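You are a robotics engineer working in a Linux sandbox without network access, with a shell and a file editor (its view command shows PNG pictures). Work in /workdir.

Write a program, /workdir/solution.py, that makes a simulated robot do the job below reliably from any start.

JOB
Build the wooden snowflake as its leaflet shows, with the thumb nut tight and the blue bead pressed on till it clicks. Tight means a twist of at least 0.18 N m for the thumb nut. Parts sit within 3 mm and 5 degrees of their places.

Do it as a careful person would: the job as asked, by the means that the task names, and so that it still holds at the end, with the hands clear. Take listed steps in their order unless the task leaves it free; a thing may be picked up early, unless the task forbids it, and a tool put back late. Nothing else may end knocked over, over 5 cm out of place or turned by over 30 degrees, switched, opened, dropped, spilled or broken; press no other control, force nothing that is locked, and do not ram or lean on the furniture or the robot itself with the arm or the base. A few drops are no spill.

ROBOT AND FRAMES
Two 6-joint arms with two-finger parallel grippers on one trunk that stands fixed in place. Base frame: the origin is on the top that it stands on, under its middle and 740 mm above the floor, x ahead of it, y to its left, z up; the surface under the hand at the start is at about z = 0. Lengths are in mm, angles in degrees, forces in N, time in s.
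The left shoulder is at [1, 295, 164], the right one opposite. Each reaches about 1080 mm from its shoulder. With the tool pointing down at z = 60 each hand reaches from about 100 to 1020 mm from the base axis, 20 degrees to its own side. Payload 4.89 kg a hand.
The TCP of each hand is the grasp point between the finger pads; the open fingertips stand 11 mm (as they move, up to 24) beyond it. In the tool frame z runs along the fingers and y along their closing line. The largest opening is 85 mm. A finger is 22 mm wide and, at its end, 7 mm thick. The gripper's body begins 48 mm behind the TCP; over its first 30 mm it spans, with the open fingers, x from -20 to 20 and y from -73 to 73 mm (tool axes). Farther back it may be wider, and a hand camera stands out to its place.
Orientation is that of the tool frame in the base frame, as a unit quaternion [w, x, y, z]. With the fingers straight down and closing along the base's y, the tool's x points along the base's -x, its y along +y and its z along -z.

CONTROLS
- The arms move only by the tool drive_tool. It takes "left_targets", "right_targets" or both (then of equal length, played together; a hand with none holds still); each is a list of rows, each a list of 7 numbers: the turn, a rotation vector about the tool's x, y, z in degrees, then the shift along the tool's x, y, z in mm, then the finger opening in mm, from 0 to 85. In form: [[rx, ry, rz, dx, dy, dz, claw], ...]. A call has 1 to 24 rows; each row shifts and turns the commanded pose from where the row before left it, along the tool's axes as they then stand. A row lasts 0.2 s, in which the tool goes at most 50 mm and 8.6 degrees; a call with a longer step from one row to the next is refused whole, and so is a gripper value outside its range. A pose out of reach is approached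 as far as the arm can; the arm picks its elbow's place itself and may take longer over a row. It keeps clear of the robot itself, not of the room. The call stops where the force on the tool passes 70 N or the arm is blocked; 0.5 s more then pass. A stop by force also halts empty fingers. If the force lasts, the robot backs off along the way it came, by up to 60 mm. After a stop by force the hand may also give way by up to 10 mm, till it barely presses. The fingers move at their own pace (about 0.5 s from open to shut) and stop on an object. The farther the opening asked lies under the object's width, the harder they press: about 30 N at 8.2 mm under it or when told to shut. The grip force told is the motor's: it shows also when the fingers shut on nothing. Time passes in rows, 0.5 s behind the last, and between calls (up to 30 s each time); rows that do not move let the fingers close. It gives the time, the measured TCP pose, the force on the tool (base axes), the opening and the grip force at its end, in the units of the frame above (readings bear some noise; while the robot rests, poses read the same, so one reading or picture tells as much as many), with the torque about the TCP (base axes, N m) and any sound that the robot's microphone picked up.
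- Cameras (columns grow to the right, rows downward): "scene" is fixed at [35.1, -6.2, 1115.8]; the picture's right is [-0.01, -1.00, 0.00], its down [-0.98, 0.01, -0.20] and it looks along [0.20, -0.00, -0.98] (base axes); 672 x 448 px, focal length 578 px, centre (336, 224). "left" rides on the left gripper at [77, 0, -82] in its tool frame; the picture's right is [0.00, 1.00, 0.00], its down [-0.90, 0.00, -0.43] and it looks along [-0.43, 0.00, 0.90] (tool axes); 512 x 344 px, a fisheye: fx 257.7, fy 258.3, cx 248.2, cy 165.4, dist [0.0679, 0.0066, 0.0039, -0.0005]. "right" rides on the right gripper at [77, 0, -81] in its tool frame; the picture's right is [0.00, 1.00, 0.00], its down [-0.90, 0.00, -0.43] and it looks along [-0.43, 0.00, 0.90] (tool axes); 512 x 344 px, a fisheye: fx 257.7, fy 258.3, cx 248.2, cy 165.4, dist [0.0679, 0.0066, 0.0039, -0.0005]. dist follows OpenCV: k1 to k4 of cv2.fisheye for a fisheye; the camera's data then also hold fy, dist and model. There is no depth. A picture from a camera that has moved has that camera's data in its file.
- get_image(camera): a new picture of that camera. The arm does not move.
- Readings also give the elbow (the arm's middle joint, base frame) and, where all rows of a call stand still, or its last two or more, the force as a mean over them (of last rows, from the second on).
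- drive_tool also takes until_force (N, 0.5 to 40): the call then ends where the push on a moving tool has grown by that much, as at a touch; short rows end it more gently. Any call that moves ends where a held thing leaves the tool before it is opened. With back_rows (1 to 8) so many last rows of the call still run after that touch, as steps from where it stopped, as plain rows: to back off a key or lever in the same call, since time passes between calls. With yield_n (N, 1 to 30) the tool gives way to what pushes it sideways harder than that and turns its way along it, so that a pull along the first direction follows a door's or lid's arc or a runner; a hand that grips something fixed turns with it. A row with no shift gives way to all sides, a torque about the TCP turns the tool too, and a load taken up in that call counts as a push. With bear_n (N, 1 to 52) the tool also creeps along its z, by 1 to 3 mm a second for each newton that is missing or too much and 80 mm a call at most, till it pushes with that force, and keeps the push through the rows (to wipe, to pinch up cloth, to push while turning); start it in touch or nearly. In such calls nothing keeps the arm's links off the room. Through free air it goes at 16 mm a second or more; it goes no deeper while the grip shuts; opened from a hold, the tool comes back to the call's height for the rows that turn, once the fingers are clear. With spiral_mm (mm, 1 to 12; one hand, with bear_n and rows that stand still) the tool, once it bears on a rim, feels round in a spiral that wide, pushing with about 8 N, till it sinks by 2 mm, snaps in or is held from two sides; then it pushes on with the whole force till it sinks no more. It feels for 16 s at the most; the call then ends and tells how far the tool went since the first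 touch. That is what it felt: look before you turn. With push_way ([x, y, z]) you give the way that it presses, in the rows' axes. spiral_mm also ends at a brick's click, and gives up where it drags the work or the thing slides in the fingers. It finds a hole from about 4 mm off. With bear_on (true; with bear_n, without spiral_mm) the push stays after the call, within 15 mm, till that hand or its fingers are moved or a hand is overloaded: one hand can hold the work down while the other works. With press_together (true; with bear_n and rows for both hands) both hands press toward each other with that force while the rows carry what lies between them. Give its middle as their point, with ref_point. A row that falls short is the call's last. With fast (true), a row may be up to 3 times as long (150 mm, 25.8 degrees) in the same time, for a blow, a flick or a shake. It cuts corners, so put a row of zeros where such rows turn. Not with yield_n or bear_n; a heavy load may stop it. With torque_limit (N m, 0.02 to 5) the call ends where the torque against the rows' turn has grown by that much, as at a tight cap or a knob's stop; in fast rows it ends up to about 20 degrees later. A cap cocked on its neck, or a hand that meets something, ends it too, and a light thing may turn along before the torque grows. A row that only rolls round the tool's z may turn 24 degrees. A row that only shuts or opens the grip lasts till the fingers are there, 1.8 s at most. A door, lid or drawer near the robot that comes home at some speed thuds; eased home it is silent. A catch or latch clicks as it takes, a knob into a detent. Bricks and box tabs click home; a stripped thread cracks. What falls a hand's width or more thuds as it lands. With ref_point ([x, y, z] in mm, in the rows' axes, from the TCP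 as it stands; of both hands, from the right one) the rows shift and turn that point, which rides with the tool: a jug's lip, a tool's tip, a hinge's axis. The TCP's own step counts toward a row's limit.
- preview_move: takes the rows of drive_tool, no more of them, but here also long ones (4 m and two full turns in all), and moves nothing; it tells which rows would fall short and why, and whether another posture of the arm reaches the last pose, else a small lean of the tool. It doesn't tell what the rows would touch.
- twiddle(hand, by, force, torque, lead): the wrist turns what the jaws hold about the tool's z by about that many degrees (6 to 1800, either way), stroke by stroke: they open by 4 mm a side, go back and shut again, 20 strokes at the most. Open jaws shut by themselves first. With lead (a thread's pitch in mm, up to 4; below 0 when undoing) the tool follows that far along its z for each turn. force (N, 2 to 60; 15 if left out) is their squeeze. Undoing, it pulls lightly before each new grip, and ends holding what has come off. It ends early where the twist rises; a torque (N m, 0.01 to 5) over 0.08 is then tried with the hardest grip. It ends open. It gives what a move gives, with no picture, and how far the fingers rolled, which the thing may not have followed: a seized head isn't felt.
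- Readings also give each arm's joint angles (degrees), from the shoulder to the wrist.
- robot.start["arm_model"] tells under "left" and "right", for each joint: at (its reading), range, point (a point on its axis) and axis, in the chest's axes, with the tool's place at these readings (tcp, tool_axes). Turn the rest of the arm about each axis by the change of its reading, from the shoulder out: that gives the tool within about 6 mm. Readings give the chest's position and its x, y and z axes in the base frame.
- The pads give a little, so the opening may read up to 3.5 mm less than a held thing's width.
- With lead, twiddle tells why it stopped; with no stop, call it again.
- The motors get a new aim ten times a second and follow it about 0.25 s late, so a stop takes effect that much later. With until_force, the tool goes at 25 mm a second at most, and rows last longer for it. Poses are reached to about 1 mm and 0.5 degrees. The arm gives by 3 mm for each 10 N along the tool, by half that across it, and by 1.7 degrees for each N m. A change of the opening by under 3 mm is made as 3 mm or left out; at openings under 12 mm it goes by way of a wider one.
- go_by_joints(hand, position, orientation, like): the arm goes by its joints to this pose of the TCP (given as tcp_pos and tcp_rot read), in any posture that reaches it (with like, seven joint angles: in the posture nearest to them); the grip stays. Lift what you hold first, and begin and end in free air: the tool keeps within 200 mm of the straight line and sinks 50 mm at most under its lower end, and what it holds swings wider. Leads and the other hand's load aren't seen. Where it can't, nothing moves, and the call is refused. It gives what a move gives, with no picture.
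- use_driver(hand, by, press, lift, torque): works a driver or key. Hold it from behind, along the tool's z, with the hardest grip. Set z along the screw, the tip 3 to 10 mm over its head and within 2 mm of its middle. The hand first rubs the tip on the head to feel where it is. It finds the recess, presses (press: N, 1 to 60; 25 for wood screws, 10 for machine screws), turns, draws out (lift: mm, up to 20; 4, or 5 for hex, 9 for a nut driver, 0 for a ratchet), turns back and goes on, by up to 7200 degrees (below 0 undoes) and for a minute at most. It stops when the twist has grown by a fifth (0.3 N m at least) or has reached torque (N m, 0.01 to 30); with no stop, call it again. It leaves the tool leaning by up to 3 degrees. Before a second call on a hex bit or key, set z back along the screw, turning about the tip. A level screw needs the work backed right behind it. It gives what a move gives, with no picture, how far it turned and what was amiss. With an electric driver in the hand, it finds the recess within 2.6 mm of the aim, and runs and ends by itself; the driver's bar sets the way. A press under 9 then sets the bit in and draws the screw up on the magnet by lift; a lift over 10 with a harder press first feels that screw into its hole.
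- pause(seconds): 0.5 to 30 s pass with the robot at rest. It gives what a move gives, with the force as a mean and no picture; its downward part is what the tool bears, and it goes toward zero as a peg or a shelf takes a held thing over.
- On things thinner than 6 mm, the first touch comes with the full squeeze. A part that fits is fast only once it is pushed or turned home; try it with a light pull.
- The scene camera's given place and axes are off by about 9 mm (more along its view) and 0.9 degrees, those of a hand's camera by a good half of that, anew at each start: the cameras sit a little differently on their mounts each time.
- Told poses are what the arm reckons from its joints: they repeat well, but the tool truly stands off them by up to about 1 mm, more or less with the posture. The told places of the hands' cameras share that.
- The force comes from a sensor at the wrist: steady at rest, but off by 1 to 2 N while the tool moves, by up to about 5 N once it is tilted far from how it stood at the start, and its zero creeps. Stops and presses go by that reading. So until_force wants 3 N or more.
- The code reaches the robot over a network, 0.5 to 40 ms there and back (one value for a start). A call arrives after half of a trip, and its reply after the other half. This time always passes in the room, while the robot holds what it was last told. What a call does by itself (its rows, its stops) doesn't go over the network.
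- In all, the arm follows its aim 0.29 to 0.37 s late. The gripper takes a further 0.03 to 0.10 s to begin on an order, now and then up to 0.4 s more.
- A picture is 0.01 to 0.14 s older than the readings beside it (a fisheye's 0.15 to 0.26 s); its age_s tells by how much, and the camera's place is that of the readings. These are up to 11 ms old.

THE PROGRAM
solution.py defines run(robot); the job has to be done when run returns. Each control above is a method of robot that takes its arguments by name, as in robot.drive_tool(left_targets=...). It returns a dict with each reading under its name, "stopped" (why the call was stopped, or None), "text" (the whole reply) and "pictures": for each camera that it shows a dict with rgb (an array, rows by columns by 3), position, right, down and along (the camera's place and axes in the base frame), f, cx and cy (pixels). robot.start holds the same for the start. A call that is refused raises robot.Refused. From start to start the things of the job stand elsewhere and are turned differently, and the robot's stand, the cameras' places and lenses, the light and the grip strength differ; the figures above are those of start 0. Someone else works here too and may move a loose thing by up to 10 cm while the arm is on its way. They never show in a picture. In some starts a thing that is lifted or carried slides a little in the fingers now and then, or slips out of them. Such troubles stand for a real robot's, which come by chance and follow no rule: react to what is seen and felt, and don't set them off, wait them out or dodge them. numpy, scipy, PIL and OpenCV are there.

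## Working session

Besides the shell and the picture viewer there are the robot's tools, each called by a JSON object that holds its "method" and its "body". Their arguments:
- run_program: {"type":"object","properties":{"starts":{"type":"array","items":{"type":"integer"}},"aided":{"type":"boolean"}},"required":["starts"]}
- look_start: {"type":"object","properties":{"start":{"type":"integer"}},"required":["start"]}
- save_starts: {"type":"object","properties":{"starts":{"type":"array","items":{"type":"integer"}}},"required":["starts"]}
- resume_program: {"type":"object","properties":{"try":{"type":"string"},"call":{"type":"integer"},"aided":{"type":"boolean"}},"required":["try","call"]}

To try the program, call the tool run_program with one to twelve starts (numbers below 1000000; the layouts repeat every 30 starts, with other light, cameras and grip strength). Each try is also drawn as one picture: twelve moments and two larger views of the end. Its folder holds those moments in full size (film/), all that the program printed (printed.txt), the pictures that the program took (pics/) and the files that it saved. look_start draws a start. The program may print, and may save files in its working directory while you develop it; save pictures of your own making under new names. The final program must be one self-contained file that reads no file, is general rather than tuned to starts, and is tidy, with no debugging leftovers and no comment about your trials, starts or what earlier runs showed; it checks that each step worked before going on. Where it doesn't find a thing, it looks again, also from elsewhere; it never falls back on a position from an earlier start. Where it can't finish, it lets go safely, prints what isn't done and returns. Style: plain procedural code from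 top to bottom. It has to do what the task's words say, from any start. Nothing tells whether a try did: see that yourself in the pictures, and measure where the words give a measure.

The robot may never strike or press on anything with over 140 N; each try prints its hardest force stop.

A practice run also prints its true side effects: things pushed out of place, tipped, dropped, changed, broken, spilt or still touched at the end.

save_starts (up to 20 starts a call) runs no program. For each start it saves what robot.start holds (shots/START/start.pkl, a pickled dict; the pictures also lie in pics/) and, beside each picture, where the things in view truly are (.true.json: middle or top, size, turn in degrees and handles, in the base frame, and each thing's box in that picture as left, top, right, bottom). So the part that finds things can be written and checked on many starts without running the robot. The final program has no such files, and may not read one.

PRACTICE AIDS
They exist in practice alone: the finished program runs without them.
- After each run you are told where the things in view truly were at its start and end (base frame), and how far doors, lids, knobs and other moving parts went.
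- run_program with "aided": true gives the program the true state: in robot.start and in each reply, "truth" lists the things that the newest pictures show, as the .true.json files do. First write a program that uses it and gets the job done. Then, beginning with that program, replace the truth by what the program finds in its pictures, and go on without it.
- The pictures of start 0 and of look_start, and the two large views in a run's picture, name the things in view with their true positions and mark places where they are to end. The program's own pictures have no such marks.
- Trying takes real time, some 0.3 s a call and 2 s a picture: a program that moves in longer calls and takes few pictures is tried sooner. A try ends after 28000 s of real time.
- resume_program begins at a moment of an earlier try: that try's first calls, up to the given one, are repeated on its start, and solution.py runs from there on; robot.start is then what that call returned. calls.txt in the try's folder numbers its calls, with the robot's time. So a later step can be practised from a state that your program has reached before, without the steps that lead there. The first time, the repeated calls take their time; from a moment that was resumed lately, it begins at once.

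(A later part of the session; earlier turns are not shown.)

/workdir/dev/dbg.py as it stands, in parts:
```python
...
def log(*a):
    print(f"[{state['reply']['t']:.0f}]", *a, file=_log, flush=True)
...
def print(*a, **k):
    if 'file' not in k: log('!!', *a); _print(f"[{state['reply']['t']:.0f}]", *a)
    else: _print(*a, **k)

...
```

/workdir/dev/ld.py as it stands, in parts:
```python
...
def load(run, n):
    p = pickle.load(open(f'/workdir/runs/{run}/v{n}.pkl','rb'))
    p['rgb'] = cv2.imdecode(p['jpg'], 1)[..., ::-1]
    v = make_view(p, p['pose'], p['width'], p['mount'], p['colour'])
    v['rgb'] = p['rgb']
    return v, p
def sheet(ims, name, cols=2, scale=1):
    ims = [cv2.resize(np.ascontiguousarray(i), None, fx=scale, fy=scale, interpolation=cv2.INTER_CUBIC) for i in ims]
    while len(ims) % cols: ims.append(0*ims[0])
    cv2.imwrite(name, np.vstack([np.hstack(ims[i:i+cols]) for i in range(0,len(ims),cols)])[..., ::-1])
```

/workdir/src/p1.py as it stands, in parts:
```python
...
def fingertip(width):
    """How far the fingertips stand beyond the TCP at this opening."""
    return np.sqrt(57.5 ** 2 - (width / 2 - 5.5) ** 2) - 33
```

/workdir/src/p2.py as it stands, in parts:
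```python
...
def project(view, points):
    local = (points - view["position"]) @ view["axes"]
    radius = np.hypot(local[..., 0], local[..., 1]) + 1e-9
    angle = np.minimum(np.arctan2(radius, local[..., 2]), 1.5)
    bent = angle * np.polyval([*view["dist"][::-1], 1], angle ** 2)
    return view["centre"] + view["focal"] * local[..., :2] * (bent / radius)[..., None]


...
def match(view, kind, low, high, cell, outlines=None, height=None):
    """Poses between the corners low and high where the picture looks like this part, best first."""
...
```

```bash
cd /workdir && cat dev/sh.py dev/ld.py dev/t11.py | head -80; sed -n '/\[449\]/,/\[560\]/p' runs/021_start13/log.txt | cut -c1-260 | head -70
```

```text
exec(open('/workdir/dev/ld.py').read())
run=sys.argv[1]; ns=list(map(int,sys.argv[2:]))
ims=[]
for n in ns:
    im=load(run,n)[0]['rgb'].copy(); cv2.putText(im,str(n),(4,16),0,0.5,(255,0,0),1); ims.append(im)
sheet(ims,'/workdir/pics/a.png',3 if len(ns)>4 else 2,1 if len(ns)>4 else 1.4)
import sys, pickle, numpy as np, cv2
src = ''.join(open(f'/workdir/src/p{i}.py').read() for i in range(1,9) if __import__('os').path.exists(f'/workdir/src/p{i}.py'))
exec(src)
np.set_printoptions(precision=2, suppress=True, linewidth=200)
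def load(run, n):
    p = pickle.load(open(f'/workdir/runs/{run}/v{n}.pkl','rb'))
    p['rgb'] = cv2.imdecode(p['jpg'], 1)[..., ::-1]
    v = make_view(p, p['pose'], p['width'], p['mount'], p['colour'])
    v['rgb'] = p['rgb']
    return v, p
def sheet(ims, name, cols=2, scale=1):
    ims = [cv2.resize(np.ascontiguousarray(i), None, fx=scale, fy=scale, interpolation=cv2.INTER_CUBIC) for i in ims]
    while len(ims) % cols: ims.append(0*ims[0])
    cv2.imwrite(name, np.vstack([np.hstack(ims[i:i+cols]) for i in range(0,len(ims),cols)])[..., ::-1])
exec(open('/workdir/dev/ld.py').read())
import glob,zlib
def st(run,t):
    f=[f for f in sorted(glob.glob(f'/workdir/runs/{run}/s0*.pkz')) if float(f[-11:-4])<=t][-1]
    return pickle.loads(zlib.decompress(open(f,'rb').read()))
def ortho(run,ns,mount,xs,ys):
    G=grid(xs,ys,0); best=np.full(G.shape[:2],-1e9); out=np.zeros((*G.shape[:2],3),np.uint8)
    for n in ns:
        v,p=load(run,n); hand=min(mount,key=lambda h: abs(p['colour'][0]-mount[h][1][0])); aim(v,mount[hand][0])
        px=project(v,G).astype(np.float32); d=np.linalg.norm(G-v['position'],axis=-1)
        sc=np.where(sample(v,'clear',px)>.99,sample(v,'mat',px)*1000*(d<800)-d,-1e9)
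        im=cv2.remap(np.ascontiguousarray(v['rgb']),px[...,0],px[...,1],cv2.INTER_LINEAR)
        out[sc>best]=im[sc>best]; best=np.maximum(best,sc)
    return out
if __name__=='__main__':
  ims=[]
  for run,t,N in (('019_start7',270,30),('019_start12',280,33)):
    s=st(run,t); xs,ys=np.arange(0,900,2.),np.arange(-800,700,2.)
    o=ortho(run,range(1,N),{h:(s['mount'][h],s['colour'][h]) for h in HANDS},xs,ys)
    for f,a,b in s['room']['leaflets']: cv2.rectangle(o,(int((a+800)/2),int(f/2)),(int((b+800)/2),int(s['room']['back']/2)),(255,0,0),1)
    m=ndimage.map_coordinates(s['mat'].astype(float),np.meshgrid((xs-MAP_X[0])/CELL,(ys-MAP_Y[0])/CELL,indexing='ij'),order=0)
    ims+= [o[::-1,::-1],np.dstack([m*255]*3).astype(np.uint8)[::-1,::-1]]
  sheet(ims,'/workdir/pics/a.png',2,1)
[449] SEATED right 7
[456] obs 52 right [ 282. -298.  190.] seen snb list bchnssssss
[460]   drive right [ 362.5 -299.3   29.9] [-0.1  0.1 -0.3] ['stops so far: 1, the hardest at 70 N', 'stopped in row 10 (right hand): the force on the tool passed its limit at 70 N (the readings are from after the stop); the commanded pose is now the measured 
[460] !! fit_arm: the fingers met something beside the short part
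[462]   drive right [ 362.1 -299.1   69.9] [ 0.1  0.1 -0.6] ['stops so far: 1, the hardest at 70 N']
[467]   drive right [ 375.5 -617.1  102.8] [ 0.   0.4 -0.3] ['stops so far: 1, the hardest at 70 N']
[468] obs 53 right [ 449. -603.  189.] seen sn list bchnssssss
[469]   drive right [ 371.2 -617.6   56.9] [ 0.   0.4 -0.2] ['stops so far: 1, the hardest at 70 N']
[472]   drive right [ 371.8 -618.5   26.6] [ 0.  -0.1  0. ] ['stops so far: 1, the hardest at 70 N']
[473]   drive right [ 372.1 -618.4   25.7] [-0.2  0.4  0.7] ['stops so far: 1, the hardest at 70 N']
[474]   drive right [ 371.6 -617.8   55.7] [ 0.3  0.  -0.9] ['stops so far: 1, the hardest at 70 N']
[474] took right short [ 397.77 -611.65  193.87] cost 0 w 19.4 28.7 [26.53 -0.17 25.7 ]
[474] plan right 3 [[371.0, -618.0, 56.0], [332.0, -473.0, 56.0], [415.0, -256.0, 56.0]]
[478]   drive right [ 414.9 -255.5   55.7] [ 0.   0.  -0.1] ['stops so far: 1, the hardest at 70 N']
[479]   fit 54 short d [-1.54 -0.67] -0.33 z 0.13 [-0.34 -0.04] vis 0.97 fit 1.0 70
[479]   fit 54 short d [-1.55 -0.67] -0.33 z 0.13 [-0.33 -0.04] vis 0.97 fit 1.0 70
[479]   fit 54 flake d [-0.91  0.86] 0.49 z 0.0 [-0. -0.] vis 0.37 fit 0.54 520
[479]   fit 54 hub d [ 1.01 -0.75] -0.55 z 0.0 [-0. -0.] vis 0.29 fit 1.0 284
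[479] hub 54 [ 374.34 -124.12   39.66]
[479] obs 54 right [ 397. -183.  142.] seen  list bchnsssss
[480]   drive right [ 407.  -229.    39.1] [ 0.3 -0.4 -0.2] ['stops so far: 1, the hardest at 70 N']
[480]   lineup 0.0 [-0.43 -0.12] -0.28
[482]   drive right [ 407.4 -228.6   26.5] [ 0.4 -0.1 -0.2] ['stops so far: 1, the hardest at 70 N']
[483]   fit 55 short d [ 0.23 -0.06] -0.02 z 0.0 [-0. -0.] vis 0.95 fit 1.0 44
[484]   drive right [ 407.4 -228.6   26.6] [ 0.3  0.1 -0.2] ['stops so far: 1, the hardest at 70 N']
[485]   drive right [ 407.4 -228.6   26.5] [ 0.4  0.  -0.3] ['stops so far: 1, the hardest at 70 N']
[486]   drive right [ 407.4 -228.8   68.5] [ 0.2  0.2 -0.6] ['stops so far: 1, the hardest at 70 N']
[486] SEATED right 11
[489]   drive right [ 423.4 -629.1  420.5] [ 0.2  0.4 -0.6] ['stops so far: 1, the hardest at 70 N']
[497]   drive left [ 400.4 -392.   101.8] [ 0.4 -0.1  0.5] ['stops so far: 1, the hardest at 70 N']
[498] obs 56 left [ 479. -416.  172.] seen snb list bchnsssss
[500]   drive left [ 399.4 -389.8   56.3] [-0.4  0.   0.6] ['stops so far: 1, the hardest at 70 N']
[503]   drive left [ 399.8 -390.3   26.5] [ 0.1 -0.1  0.7] ['stops so far: 1, the hardest at 70 N']
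[504]   drive left [ 399.8 -390.3   26.5] [0.1 0.5 1.2] ['stops so far: 1, the hardest at 70 N']
[506]   drive left [ 399.5 -390.1   56.4] [ 0.  -0.2  0. ] ['stops so far: 1, the hardest at 70 N']
[506] took left short [ 423.85 -398.18  163.7 ] cost 0 w 19.4 28.0 [27.14  0.03 26.5 ]
[506] plan left 3 [[399.0, -390.0, 56.0], [338.0, -334.0, 56.0], [252.0, -59.0, 56.0]]
[508]   drive left [252.9 -58.8  55.7] [-0.1 -0.2  0.1] ['stops so far: 1, the hardest at 70 N']
[509]   fit 57 short d [ 0.18 -0.06] 0.86 z -0.41 [-0.23  0.02] vis 1.0 fit 0.97 70
[509]   fit 57 short d [ 0.18 -0.06] 0.87 z -0.4 [-0.23  0.02] vis 1.0 fit 0.97 70
[509]   fit 57 flake d [ 2.07 -0.73] 0.29 z 0.0 [ 0. -0.] vis 0.47 fit 0.51 556
[509]   fit 57 hub d [-0.84  0.19] -0.05 z 0.0 [0. 0.] vis 0.24 fit 1.0 250
[509] hub 57 [ 375.64 -123.75   39.9 ]
[509] obs 57 left [325. -98. 126.] seen  list bchnssss
[510]   drive left [280.6 -73.   39.2] [-0.8  0.6  0.4] ['stops so far: 1, the hardest at 70 N']
[511]   drive left [278.7 -72.5  39.5] [-0.1  0.6  1.2] ['stops so far: 1, the hardest at 70 N']
[511]   lineup 0.8 [ 0.5  -0.09] -0.11
[513]   drive left [278.8 -72.4  27. ] [-0.5  0.4  0.8] ['stops so far: 1, the hardest at 70 N']
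[514]   fit 58 short d [-0.04  0.01] -0.11 z 0.0 [-0. -0.] vis 1.0 fit 1.0 42
[515]   drive left [280.2 -72.9  26.9] [-0.4  0.3  0.9] ['stops so far: 1, the hardest at 70 N']
[516]   drive left [280.2 -72.9  26.8] [-0.3  0.5  0.9] ['stops so far: 1, the hardest at 70 N']
[517]   drive left [279.9 -72.4  69.5] [-0.4  0.  -0.3] ['stops so far: 1, the hardest at 70 N']
[517] SEATED left 5
[524]   drive left [426.9 629.8 419.5] [-0.7  0.2  0.3] ['stops so far: 1, the hardest at 70 N']
[527]   drive right [ 357.4 -297.9  102.7] [-0.4 -0.2 -0.1] ['stops so far: 1, the hardest at 70 N']
[528] obs 59 right [ 281. -296.  189.] seen snb list bchnssss
[530]   drive right [ 362.2 -299.6   56.1] [ 0.4 -0.2 -0.2] ['stops so far: 1, the hardest at 70 N']
[533]   drive right [ 363.1 -299.3   29.6] [0.2 0.  1.4] ['stops so far: 1, the hardest at 70 N', "stopped in row 10 (right hand): the force on the tool changed by as much as was asked; the commanded pose now lies on the row's line, as far along as the tool go
[533] !! fit_arm: the fingers met something beside the short part
[534]   drive right [ 362.4 -299.3   69.2] [ 0.3 -0.2 -0.9] ['stops so far: 1, the hardest at 70 N']
[536]   drive right [ 356.7 -298.7  102.2] [ 0.1  0.2 -0.4] ['stops so far: 1, the hardest at 70 N']
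[537] obs 60 right [ 279. -297.  188.] seen snb list bchnssss
[538]   drive right [ 361.5 -298.9   55.6] [ 0.2  0.  -0.3] ['stops so far: 1, the hardest at 70 N']
[541]   drive right [ 361.6 -299.1   29.8] [ 0.2 -0.1  0.5] ['stops so far: 1, the hardest at 70 N', "stopped in row 10 (right hand): the force on the tool changed by as much as was asked; the commanded pose now lies on the row's line, as far along as the tool
[541] !! fit_arm: the fingers met something beside the short part
[542]   drive right [ 361.6 -299.2   69.8] [ 0.4 -0.2 -0.6] ['stops so far: 1, the hardest at 70 N']
[544]   drive right [ 358.6 -299.8  102.9] [ 0.3  0.3 -0.4] ['stops so far: 1, the hardest at 70 N']
[545] obs 61 right [ 281. -299.  189.] seen snb list bchnssss
[546]   drive right [ 362.  -299.2   56.3] [ 0.3 -0.1  0. ] ['stops so far: 1, the hardest at 70 N']
[549]   drive right [ 362.4 -299.2   29.8] [0.  0.  0.4] ['stops so far: 1, the hardest at 70 N', "stopped in row 10 (right hand): the force on the tool changed by as much as was asked; the commanded pose now lies on the row's line, as far along as the tool go
```

```bash
cd /workdir && sed -n '/\[959\]/,$p' runs/021_start17/log.txt | cut -c1-300 | head -50; grep -n "" runs/021_start17/calls.txt | awk -F: '$1>640 && $1<690' | cut -c1-200
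```

```text
[959]   fit 94 flake d [ 0.49 -0.51] 0.25 z -0.0 [ 0. -0.] vis 0.97 fit 0.9 736
[959]   fit 94 hub d [ 0.53 -0.41] -0.76 z 0.0 [-0. -0.] vis 1.0 fit 1.0 80
[959] hub 94 [ 277.56 -102.43   -2.75]
[959] obs 94 right [ 295. -182.  278.] seen  list h
[963]   drive right [ 277.2 -102.3   85. ] [-0.3  0.5  1.3] ["stopped in row 5 (right hand): the force on the tool changed by as much as was asked; the commanded pose now lies on the row's line, as far along as the tool got"]
[966]   drive right [ 277.9 -101.4   83.8] [0.  0.5 1.7] ['stops so far: 1, the hardest at 70 N', 'stopped in row 2 (right hand): the force on the tool passed its limit at 70 N (the readings are from after the stop); the commanded pose is now the measured one']
[969]   drive right [ 278.8 -100.5   83.1] [-7.5 -5.8 50.2] ['stops so far: 1, the hardest at 70 N']
[970]   drive right [ 277.8 -101.4   99.5] [ 0.   0.3 -0.1] ['stops so far: 1, the hardest at 70 N']
[970] !! press_bead: the bead has not clicked
[971]   drive right [ 277.9 -101.3   99.7] [0.  0.2 0. ] ['stops so far: 1, the hardest at 70 N']
[972]   drive right [ 282.7 -111.4  184.7] [-0.1  0.5  0. ] ['stops so far: 1, the hardest at 70 N']
[973]   fit 95 flake d [-0.1   0.59] 0.18 z -0.0 [-0.  0.] vis 0.97 fit 0.89 736
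[973]   fit 95 hub d [ 0.77 -0.18] -0.51 z 0.0 [-0. -0.] vis 1.0 fit 1.0 80
[973] hub 95 [ 278.26 -102.05   -2.82]
[973] obs 95 right [ 321. -180.  274.] seen  list h
[975]   drive right [ 278.4 -102.1  110.4] [0.1 0.  0.4] ['stops so far: 1, the hardest at 70 N']
[976]   drive right [ 278.2 -102.2   91.7] [0.  0.2 0.8] ['stops so far: 1, the hardest at 70 N']
[977]   drive right [ 278.3 -102.2   83.7] [-0.1  0.3  1.6] ['stops so far: 1, the hardest at 70 N', "stopped in row 5 (right hand): the force on the tool changed by as much as was asked; the commanded pose now lies on the row's line, as far along as the tool got"]
[980]   drive right [ 278.9 -101.5   83.3] [-1.3 -1.4 19.4] ['stops so far: 1, the hardest at 70 N']
[982]   drive right [ 279.1 -101.3   83.2] [-2.4 -2.9 33.4] ['stops so far: 1, the hardest at 70 N']
[984]   drive right [ 279.7 -100.8   83.1] [-5.3 -4.9 52.5] ['stops so far: 1, the hardest at 70 N']
[985]   drive right [ 277.8 -101.7   99.3] [-0.2  0.  -0.1] ['stops so far: 1, the hardest at 70 N']
[985] !! press_bead: the bead has not clicked
[987]   drive right [ 278.4 -102.9   99.4] [ 0.   0.  -0.1] ['stops so far: 1, the hardest at 70 N']
[991]   drive right [ 422.4 -630.9  401.5] [ 0.   0.6 -0.1] ['stops so far: 1, the hardest at 70 N']
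[992]   drive right [ 424.1 -630.2  420.5] [ 0.2  0.  -0.1] ['stops so far: 1, the hardest at 70 N']
[996]   drive left [277.6 -87.6 214.4] [ 0.6  0.4 -0.6] ['stops so far: 1, the hardest at 70 N']
[997]   fit 96 flake d [-0.64 -0.14] 0.13 z 0.0 [0. 0.] vis 0.99 fit 0.88 736
[997]   fit 96 hub d [0.96 0.25] -0.49 z 0.0 [-0. -0.] vis 1.0 fit 1.0 80
[997] hub 96 [ 278.58 -101.96   -2.87]
[997] obs 96 left [276. -11. 290.] seen  list h
[1000]   drive left [ 279.7 -102.4  111.2] [ 0.6  0.5 -0.4] ['stops so far: 1, the hardest at 70 N']
[1000]   step left -6.5 0.0 [ 279.7 -102.4  111.2] [ 0.6  0.5 -0.4] 0.01 [0.4 0.3 0. ]
[1000]   drive left [ 279.3 -102.2   92. ] [ 0.3 -0.1 -0.6] ['stops so far: 1, the hardest at 70 N']
[1002]   drive left [ 279.5 -102.5   83.8] [0.3 0.1 0. ] ['stops so far: 1, the hardest at 70 N', "stopped in row 5 (left hand): the force on the tool changed by as much as was asked; the commanded pose now lies on the row's line, as far along as the tool got"]
[1004]   drive left [ 279.9 -103.7   83.3] [-1.3  1.9 18.8] ['heard: snap', 'stops so far: 1, the hardest at 70 N']
[1005]   drive left [ 279.5 -102.4  110. ] [ 0.4 -0.1 -1.2] ['stops so far: 1, the hardest at 70 N']
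[1005]   pressed right -18.3 8.0 [ 424.2 -630.2  420.6] [ 0.4  0.2 -0.3] 0.01 [ 0.4 -0.1 -1.2]
[1006]   drive left [275.5 -96.  179.1] [ 0.   0.3 -1. ] ['stops so far: 1, the hardest at 70 N']
[1007]   fit 97 flake d [-0.63 -0.12] 0.13 z 0.0 [0. 0.] vis 0.97 fit 0.82 736
[1007]   fit 97 hub d [1.04 0.15] -0.41 z 0.0 [ 0. -0.] vis 1.0 fit 1.0 80
[1007] hub 97 [ 278.99 -101.95   -2.87]
[1007] obs 97 left [236. -31. 255.] seen  list h
[1011]   drive left [ 283.7 -100.1  187.4] [ 0.   0.4 -1. ] ['stops so far: 1, the hardest at 70 N']
[1012]   fit 98 flake d [ 1.1 -0. ] 0.1 z -0.0 [-0.  0.] vis 0.97 fit 0.86 736
[1012]   fit 98 hub d [1.  0.2] -0.46 z 0.0 [ 0. -0.] vis 1.0 fit 1.0 80
[1012] hub 98 [ 279.09 -101.86   -2.9 ]
[1012] obs 98 left [350. -61. 263.] seen  list h
[1012] RAD [ 279.09 -101.86   -2.9 ] -0.5/-0.8 0.1/0.4 0.4/0.7 1.0/0.8 1.0/0.9 1.7/0.7 1.6/0.4 3.2/0.4 2.4/0.4 1.8/0.2 0.7/-0.6 0.6/-0.6 0.1/-1.3 0.5/-1.1 -0.3/-1.3 -0.0/-0.5
[1016]   drive left [240.6   1.8  61.2] [ 0.4 -0.3 -0.6] ['stops so far: 1, the hardest at 70 N']
641:641 957.6 s drive_tool
642:642 958.6 s pause
643:643 958.6 s get_image
644:644 961.1 s drive_tool
645:645 961.9 s drive_tool
646:646 963.4 s drive_tool
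647:647 965.7 s drive_tool
648:648 966.4 s drive_tool
649:649 968.7 s drive_tool
650:650 969.5 s drive_tool
651:651 971.0 s drive_tool
652:652 972.1 s drive_tool
653:653 973.1 s pause
654:654 973.1 s get_image
655:655 974.8 s drive_tool
656:656 975.7 s drive_tool
657:657 977.3 s drive_tool
658:658 979.5 s drive_tool
659:659 981.8 s drive_tool
660:660 984.1 s drive_tool
661:661 985.0 s drive_tool
662:662 986.7 s drive_tool
663:663 991.2 s drive_tool
664:664 992.1 s drive_tool
665:665 996.4 s drive_tool
666:666 997.4 s pause
667:667 997.4 s get_image
668:668 999.5 s drive_tool
669:669 1000.4 s drive_tool
670:670 1002.0 s drive_tool
671:671 1004.2 s drive_tool
672:672 1005.1 s drive_tool
673:673 1006.2 s drive_tool
674:674 1007.2 s pause
675:675 1007.2 s get_image
676:676 1011.1 s drive_tool
677:677 1012.1 s pause
678:678 1012.1 s get_image
679:679 1015.8 s drive_tool
680:680 1016.7 s drive_tool
681:681 1018.6 s drive_tool
682:682 1019.9 s drive_tool
683:683 1020.7 s drive_tool
684:684 1021.8 s drive_tool
685:685 1022.9 s drive_tool
686:686 1024.9 s drive_tool
687:687 1025.8 s drive_tool
688:688 1026.7 s drive_tool
689:689 1028.5 s drive_tool
```

```bash
cd /workdir && python dev/sh.py 021_start13 52 59 && ls runs/021_start13/film | head -20
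```

```text
00_0s.png
01_31s.png
02_68s.png
03_102s.png
04_132s.png
05_167s.png
06_208s.png
07_259s.png
08_322s.png
09_422s.png
10_523s.png
11_630s.png
```

View /workdir/pics/a.png

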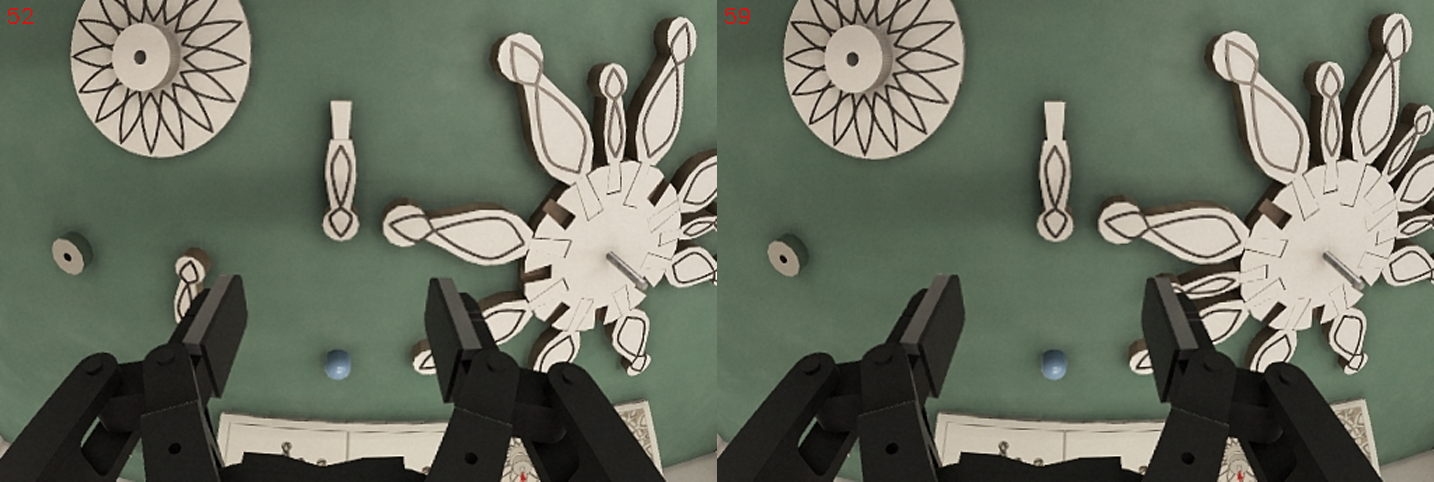

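View /workdir/runs/021_start13/film.png

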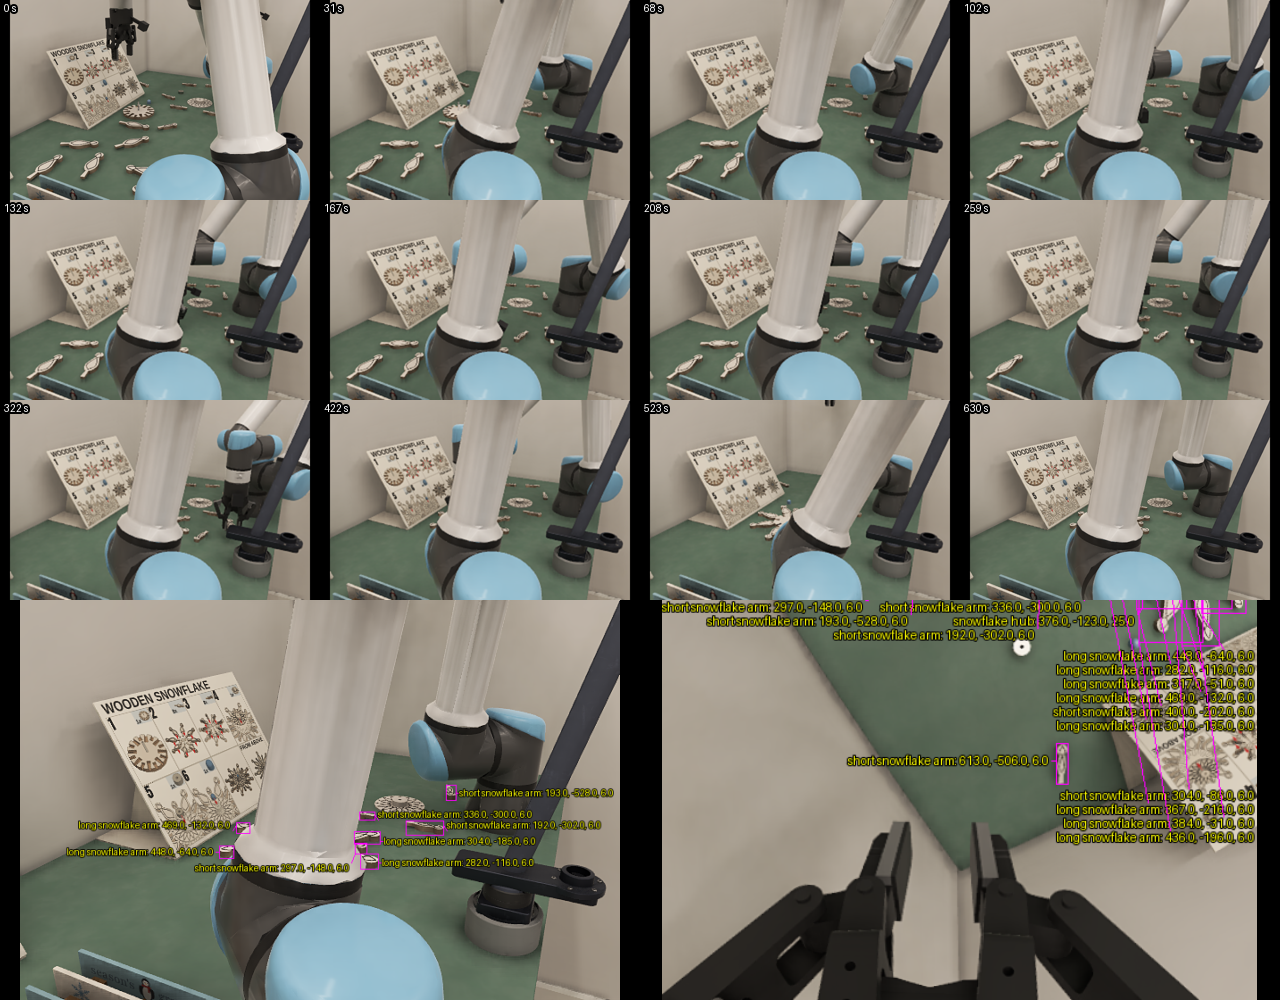

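```bash
cd /workdir && cat > dev/t26.py <<'EOF'
exec(open('/workdir/dev/ld.py').read())
ims=[]
for run,n in (('021_start13',52),('021_start13',54),('021_start17',91)):
    v,p=load(run,n); pos,ax=p['pose']; w=p['width']; tip=fingertip(w)
    for x in (11,):
        ys=np.arange(0,32,0.08); zs=np.arange(-45,5,0.08)
        P=np.stack(np.broadcast_arrays(x,(w/2+ys)[None,:],(tip+zs)[:,None]),-1)
        px=project(v,pos+P@ax.T).astype(np.float32)
        im=cv2.remap(np.ascontiguousarray(v['rgb']),px[...,0],px[...,1],cv2.INTER_CUBIC)
        im=(255*(im/255.)**0.45).astype(np.uint8)
        for y in range(0,32,5): cv2.line(im,(int(y/0.08),0),(int(y/0.08),len(zs)),(255,0,0),1)
        for z in range(-45,5,5): cv2.line(im,(0,int((z+45)/0.08)),(30,int((z+45)/0.08)),(255,0,0),1)
        ims.append(im); print(w)
sheet(ims,'/workdir/pics/a.png',3,1)
EOF
python dev/t26.py
```

```text
65.2
19.4
60.2
```

View /workdir/pics/a.png

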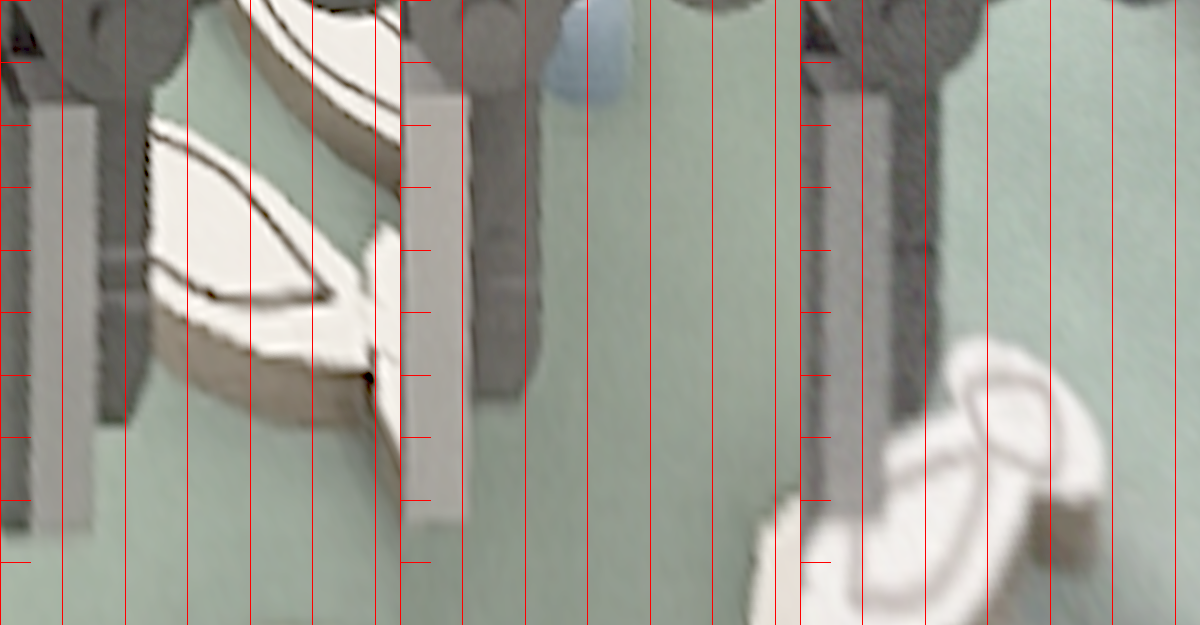

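```bash
cd /workdir && for s in 12 16 20; do echo "== $s"; grep -B9 "did not drop" runs/021_start$s/log.txt | grep -v "obs\|plan" | cut -c1-200; done; echo; sed -n '/\[540\]/,/\[665\]/p' runs/021_start10/log.txt | grep -v "plan" | cut -c1-200 | head -70
```

```text
== 12
[260] took right long [278.86 196.59  -0.78] cost 0 w 35.6 36.3 [-6.63  0.11 25.2 ]
[263]   fit 35 long d [ 0.65 -0.29] 0.57 z -0.19 [-0.35 -0.01] vis 0.89 fit 0.98 62
[263]   fit 35 long d [ 0.65 -0.29] 0.57 z -0.19 [-0.35 -0.01] vis 0.89 fit 0.98 62
[263]   fit 35 hub d [-0.24 -0.16] 0.02 z 0.0 [-0.  0.] vis 0.46 fit 1.0 602
[263] hub 35 [249.12 -87.8    1.14]
[265]   lineup 0.8 [ 0.59 -0.14] 0.03
[268]   fit 36 long d [-1.25  0.04] -0.21 z -0.0 [-0.  0.] vis 0.72 fit 0.92 18
[268] !! fit_arm: the arm did not drop into its pocket
== 16
[436] took right long [330.48 239.94 159.3 ] cost 0 w 35.7 33.8 [-6.55  0.01 25.1 ]
[440]   fit 46 long d [ 1.92 -1.58] -5.14 z 0.19 [ 0.09 -0.03] vis 0.89 fit 1.0 62
[440]   fit 46 long d [ 1.92 -1.58] -5.14 z 0.19 [ 0.09 -0.03] vis 0.89 fit 1.0 62
[440]   fit 46 hub d [ 0.09 -0.06] -0.01 z 0.0 [-0.  0.] vis 0.56 fit 1.0 402
[440] hub 46 [343.17 -27.36  30.6 ]
[441]   lineup 0.0 [-0.51 -0.22] -0.12
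[443]   drive right [363.9  55.8  33.3] [-0.2  0.8  1.2] ["stopped in row 5 (right hand): the force on the tool changed by as much as was asked; the commanded pose now lies on the row's line, as far a
[444]   fit 47 long d [ 0.94 -0.11] -1.12 z 0.0 [0. 0.] vis 0.72 fit 1.0 18
[444] !! fit_arm: the arm did not drop into its pocket
--
[684]   fit 74 short d [0.91 1.38] -3.79 z 0.39 [-0.72  0.04] vis 0.96 fit 1.0 70
[684]   fit 74 short d [0.89 1.39] -3.79 z 0.35 [-0.67  0.04] vis 0.96 fit 1.0 70
[684]   fit 74 flake d [-0.49  0.34] 0.12 z -0.0 [ 0. -0.] vis 0.39 fit 0.66 700
[684]   fit 74 hub d [ 0.62 -0.13] -0.3 z 0.0 [-0. -0.] vis 0.56 fit 1.0 114
[684] hub 74 [343.09 -27.47  30.67]
[691]   lineup 5.4 [-0.36  0.23] -0.42
[694]   fit 75 short d [1.59 0.34] -0.02 z 0.0 [-0.  0.] vis 0.9 fit 1.0 42
[694] !! fit_arm: the arm did not drop into its pocket
== 20
[682]   fit 83 short d [-0.8 -0.8] 2.05 z 0.36 [-1.23  0.02] vis 0.99 fit 0.99 72
[682]   fit 83 short d [-0.8 -0.8] 2.05 z 0.36 [-1.23  0.02] vis 0.99 fit 0.99 72
[682]   fit 83 flake d [ 0.91 -0.05] -0.02 z -0.0 [ 0. -0.] vis 0.37 fit 0.51 700
[682]   fit 83 hub d [-0.65  0.33] -0.18 z -0.0 [0. 0.] vis 0.49 fit 1.0 114
[682] hub 83 [375.12 149.03  13.31]
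[683]   lineup 0.0 [-0.42  0.13] 0.09
[685]   fit 84 short d [1.51 0.04] -0.07 z 0.0 [-0. -0.] vis 0.96 fit 1.0 46
[685] !! fit_arm: the arm did not drop into its pocket
```

```bash
cd /workdir && awk -F'[][]' '$2>=420 && $2<=665' runs/021_start10/log.txt | grep -v "plan" | cut -c1-170 | head -120
```

```text
[424] obs 44 right [ 172. -185.  190.] seen l list bchlnssssssss
[432] took right long [ 165.73 -134.82  102.01] cost 0 w 35.6 35.2 [-5.51  0.08 24.7 ]
[434]   drive right [176.8  10.4  54.1] [ 0.1  0.5 -0.9] ['stopped in row 6 (right hand): the held thing left the tool; the commanded pose is now the measured one']
[434] !! fit_arm: the right hand was stopped on its way
[439] obs 45 right [386.  66. 307.] seen l list bchlnssssssss
[443] obs 46 right [202. -83. 189.] seen l list bchlnssssssss
[451] took right long [176.28 -38.18 124.02] cost 0 w 35.6 35.4 [-6.17 -0.02 25.3 ]
[454]   fit 47 long d [1.16 1.11] -0.31 z -0.31 [-0.29  0.07] vis 0.9 fit 0.98 62
[454]   fit 47 long d [1.16 1.11] -0.31 z -0.31 [-0.28  0.07] vis 0.9 fit 0.98 62
[454]   fit 47 hub d [-0.25  0.31] -0.03 z 0.0 [0. 0.] vis 0.46 fit 1.0 402
[454] hub 47 [374.98 -74.37  31.56]
[454] obs 47 right [349. -40. 142.] seen  list bchnssssssss
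[456]   lineup 0.9 [ 0.2  -0.14] 0.79
[459]   fit 48 long d [-0.47 -0.15] 0.0 z -0.0 [ 0. -0.] vis 0.78 fit 1.0 18
[462] SEATED right 4
[465] obs 49 right [ 304. -380.  189.] seen s list bchnssssssss
[473] took right short [ 303.03 -328.8    95.12] cost 0 w 19.5 28.8 [27.98  0.08 26.3 ]
[478]   fit 50 short d [ 0.59 -0.07] 0.48 z 0.01 [-0.31 -0.02] vis 1.0 fit 1.0 72
[478]   fit 50 short d [ 0.59 -0.07] 0.48 z 0.01 [-0.31 -0.02] vis 1.0 fit 1.0 72
[478]   fit 50 hub d [ 0.41 -0.02] -0.2 z 0.0 [0. 0.] vis 0.17 fit 1.0 352
[478] hub 50 [375.34 -74.18  31.36]
[478] obs 50 right [311. -87. 144.] seen  list bchnsssssss
[480]   lineup 0.9 [0.24 0.06] 0.54
[483]   fit 51 short d [0.64 0.26] 0.01 z 0.0 [-0.  0.] vis 1.0 fit 1.0 42
[486] SEATED right 7
[494] obs 52 right [ 430. -494.  189.] seen scb list bchnsssssss
[500] took right short [ 480.46 -502.91  354.25] cost 0 w 19.5 28.0 [27.    0.08 26.7 ]
[504]   fit 53 short d [-0.13  0.02] -0.69 z -0.04 [-0.36 -0.03] vis 1.0 fit 1.0 70
[504]   fit 53 short d [-0.13  0.02] -0.69 z -0.04 [-0.36 -0.03] vis 1.0 fit 1.0 70
[504]   fit 53 flake d [-0.97 -0.37] 0.13 z -0.0 [-0.  0.] vis 0.4 fit 0.74 484
[504]   fit 53 hub d [0.91 0.02] -0.35 z 0.0 [-0. -0.] vis 0.29 fit 1.0 318
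[504] hub 53 [375.48 -74.51  31.14]
[504] obs 53 right [ 427. -109.  144.] seen  list bchnssssss
[506]   lineup 0.9 [-0.14  0.2 ] 0.09
[508]   fit 54 short d [ 0.5  -0.19] -0.06 z 0.0 [-0. -0.] vis 0.98 fit 1.0 42
[512] SEATED right 13
[518] obs 55 right [ 664. -654.  190.] seen sb list bchnssssss
[525] took right short [ 635.18 -695.64  238.39] cost 0 w 19.5 27.7 [27.49  0.06 26.3 ]
[533]   fit 56 short d [-0.74 -0.54] -0.02 z 0.36 [-0.52 -0.03] vis 0.97 fit 1.0 70
[533]   fit 56 short d [-0.74 -0.54] -0.01 z 0.37 [-0.53 -0.03] vis 0.97 fit 1.0 70
[533]   fit 56 flake d [-0.3   0.34] 0.28 z -0.0 [-0.  0.] vis 0.43 fit 0.67 520
[533]   fit 56 hub d [ 0.16 -0.27] -0.31 z 0.0 [ 0. -0.] vis 0.19 fit 1.0 284
[533] hub 56 [375.33 -74.51  31.11]
[533] obs 56 right [ 388. -137.  142.] seen  list bchnsssss
[535]   lineup 0.9 [0.59 0.15] 0.41
[537]   fit 57 short d [ 0.27 -0.11] -0.24 z 0.0 [-0. -0.] vis 0.95 fit 1.0 44
[541] SEATED right 11
[546] obs 58 right [ 490. -858.  189.] seen snb list bchnsssss
[553] took right short [ 446.79 -828.92  150.38] cost 0 w 19.5 29.6 [27.18  0.08 26.4 ]
[555]   drive right [ 348.7 -605.7   55.9] [ 0.1  0.  -0.3] ['stopped in row 6 (right hand): the held thing left the tool; the commanded pose is now the measured one']
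[555] !! fit_arm: the right hand was stopped on its way
[560] obs 59 right [ 305. -698.  354.] seen sssssc list bchnsssss
[564] obs 60 right [ 436. -740.  189.] seen ssscn list bchnsssss
[570] took right short [ 387.35 -725.51  167.03] cost 0 w 19.5 28.0 [27.78  0.04 26.3 ]
[575]   fit 61 short d [-0.41 -0.78] 1.05 z 1.15 [-1.11 -0.02] vis 0.97 fit 0.91 72
[575]   fit 61 short d [-0.41 -0.78] 1.05 z 1.16 [-1.11 -0.02] vis 0.97 fit 0.93 72
[575]   fit 61 flake d [0.01 0.27] 0.22 z -0.0 [-0.  0.] vis 0.47 fit 0.7 556
[575]   fit 61 hub d [ 0.03 -0.04] -0.13 z 0.0 [ 0. -0.] vis 0.22 fit 1.0 250
[575] hub 61 [375.24 -74.29  31.19]
[575] obs 61 right [ 340. -128.  143.] seen  list bchnssss
[578]   lineup 1.8 [-0.18 -0.1 ] 0.46
[581]   fit 62 short d [ 1.75 -0.36] 0.3 z 0.0 [-0. -0.] vis 0.91 fit 1.0 44
[581] !! fit_arm: the arm did not drop into its pocket
[590] put [170.   -90.   251.38]
[592] obs 63 right [191. -42. 191.] seen s list bchnsssss
[599] took right short [ 170.87  -89.59 -108.72] cost 0 w 19.5 28.7 [26.43  0.02 26.1 ]
[602]   fit 64 short d [-0.45  0.11] -0.52 z 1.42 [-1.17 -0.  ] vis 0.97 fit 0.99 70
[602]   fit 64 short d [-0.45  0.11] -0.52 z 1.42 [-1.17 -0.  ] vis 0.97 fit 0.99 70
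[602]   fit 64 flake d [-0.21  0.02] 0.11 z -0.0 [-0.  0.] vis 0.48 fit 0.72 556
[602]   fit 64 hub d [0.03 0.1 ] -0.33 z 0.0 [ 0. -0.] vis 0.22 fit 1.0 250
[602] hub 64 [375.03 -74.28  30.97]
[602] obs 64 right [ 339. -127.  144.] seen  list bchnssss
[603]   lineup 0.0 [-0.81 -0.04] -0.1
[606]   fit 65 short d [ 1.62 -0.34] 0.04 z 0.0 [ 0. -0.] vis 0.98 fit 1.0 42
[606] !! fit_arm: the arm did not drop into its pocket
[615] put [ 475.   -250.    216.98]
[617] obs 66 right [ 518. -220.  191.] seen s list bchnsssss
[626] took right short [ 476.33 -249.17 -143.19] cost 60 w 19.5 28.3 [27.49  0.03 25.8 ]
[629]   fit 67 short d [-0.71  0.29] -0.86 z 1.47 [-1.45 -0.02] vis 0.99 fit 0.99 70
[629]   fit 67 short d [-0.71  0.29] -0.86 z 1.47 [-1.45 -0.02] vis 0.99 fit 0.99 70
[629]   fit 67 flake d [ 0.24 -0.09] 0.33 z -0.0 [-0.  0.] vis 0.47 fit 0.71 556
[629]   fit 67 hub d [0.   0.17] -0.2 z 0.0 [ 0. -0.] vis 0.22 fit 1.0 250
[629] hub 67 [375.19 -74.09  31.1 ]
[629] obs 67 right [ 339. -127.  144.] seen  list bchnssss
[634]   lineup 3.6 [-0.74  0.02] 0.42
[636]   fit 68 short d [2.44 0.08] -0.02 z 0.0 [0. 0.] vis 0.98 fit 1.0 44
[636] !! fit_arm: the arm did not drop into its pocket
[646] put [ 460.   -285.    236.19]
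[649] obs 69 right [ 492. -243.  190.] seen s list bchnsssss
[656] took right short [ 461.58 -284.   -123.88] cost 0 w 19.5 29.5 [27.34 -0.02 26.6 ]
[659]   fit 70 short d [-0.87  0.05] -0.6 z 1.69 [-1.51  0.01] vis 0.99 fit 1.0 70
[659]   fit 70 short d [-0.87  0.05] -0.6 z 1.69 [-1.51  0.01] vis 0.99 fit 1.0 70
[659]   fit 70 flake d [ 0.12 -0.19] 0.2 z -0.0 [-0.  0.] vis 0.47 fit 0.74 556
[659]   fit 70 hub d [-0.01  0.15] -0.22 z 0.0 [ 0. -0.] vis 0.22 fit 1.0 250
[659] hub 70 [375.3  -74.07  31.08]
[659] obs 70 right [ 339. -127.  143.] seen  list bchnssss
[660]   lineup 0.0 [ 0.41 -0.05] -0.08
[663]   fit 71 short d [ 2.63 -0.04] 0.29 z 0.0 [-0.  0.] vis 0.98 fit 1.0 44
[663] !! fit_arm: the arm did not drop into its pocket
```

```bash
cd /workdir && python dev/sh.py 021_start10 57 62 70 71
```

```text
(no output)
```

View /workdir/pics/a.png

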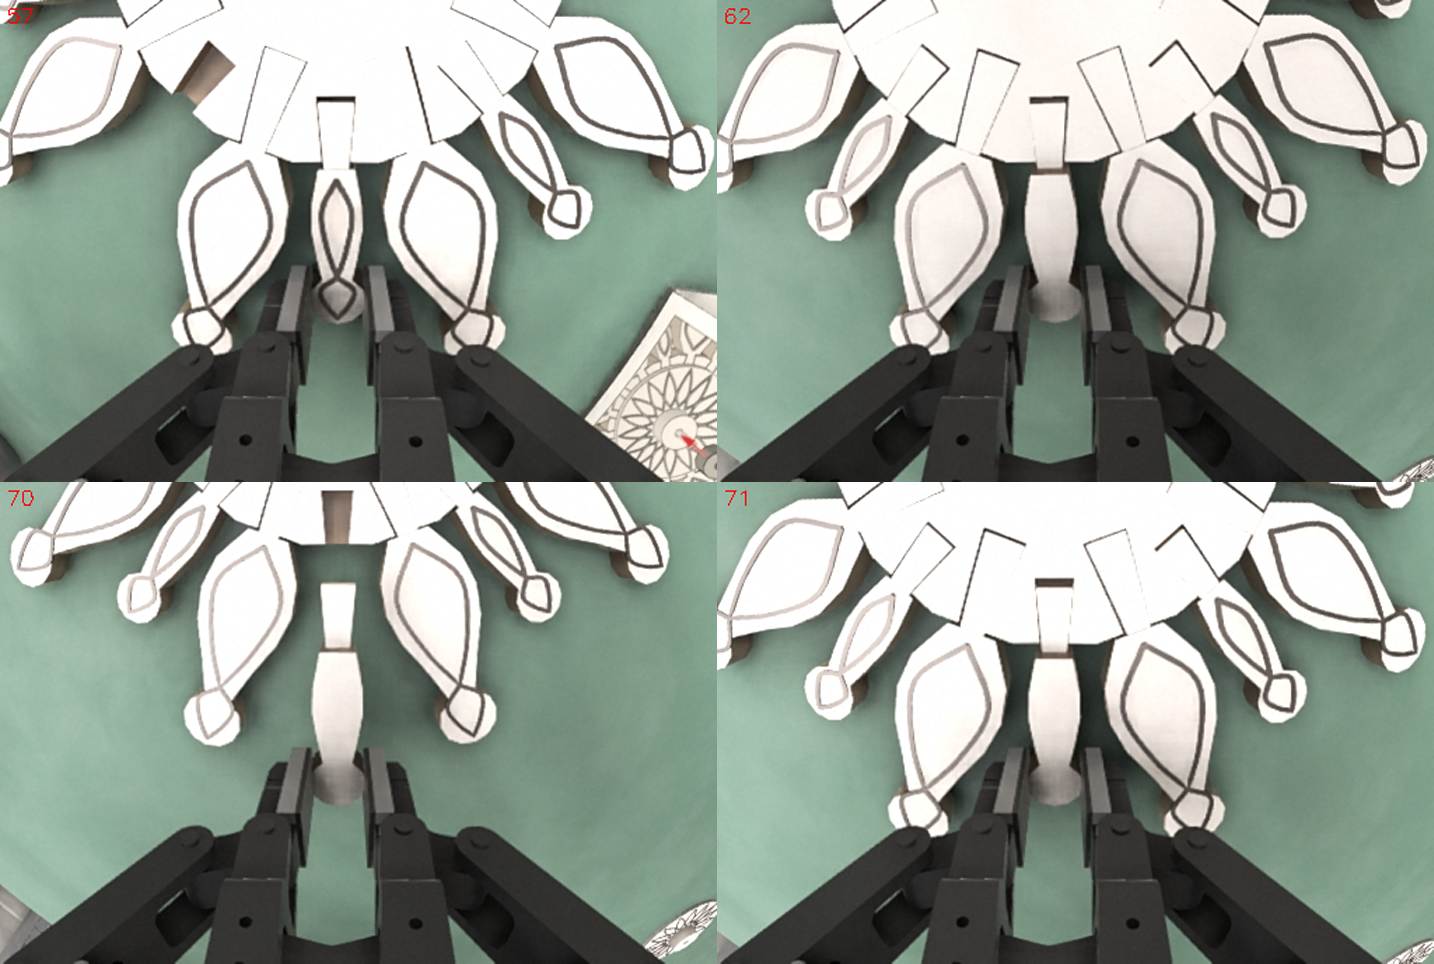

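```bash
cd /workdir && cat > dev/slips.py <<'EOF'
import re,glob,sys,collections
tot=collections.Counter(); sl=collections.Counter()
for f in sorted(sum([glob.glob(f'/workdir/runs/{p}_*/log.txt') for p in sys.argv[1:]],[])):
    L=open(f).read().split('\n'); n=0; out=[]; kind=None
    for i,l in enumerate(L):
        m=re.match(r'\[(\d+)\] took (\w+) (\w+)',l)
        if m: n+=1; kind=m[3]; tot[kind]+=1
        if 'held thing left' in l: out.append(f"{l.split(']')[0][1:]}s#{n}{kind}")
    print(f.split('/')[-2],n,out)
print(tot)
EOF
python dev/slips.py 018 019 021; grep -h "slipped out" runs/0{18,19,21}*/printed.txt | awk '{print $4}' | sort | uniq -c
```

```text
018_start1 28 ['374s#14long']
018_start3 34 []
018_start4 14 ['132s#1short']
018_start6 7 []
019_start10 3 []
019_start11 28 []
019_start12 13 ['288s#10long']
019_start4 30 ['166s#4short', '640s#24short']
019_start6 29 []
019_start7 25 []
019_start8 23 ['428s#13long']
019_start9 7 ['300s#7long']
021_start10 62 ['434s#15long', '555s#20short', '1334s#48short']
021_start12 30 ['119s#2long', '148s#3cover']
021_start13 18 []
021_start14 26 ['113s#2long', '597s#21short']
021_start15 30 []
021_start16 31 ['352s#13long']
021_start17 29 []
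021_start18 22 ['103s#2short']
021_start19 30 ['537s#18short']
021_start20 29 ['210s#4long', '361s#11long', '505s#17short']
Counter({'long': 252, 'short': 232, 'bead': 19, 'cover': 17, 'nut': 16, 'hub': 12})
      1 hub
      3 long
      5 short
```

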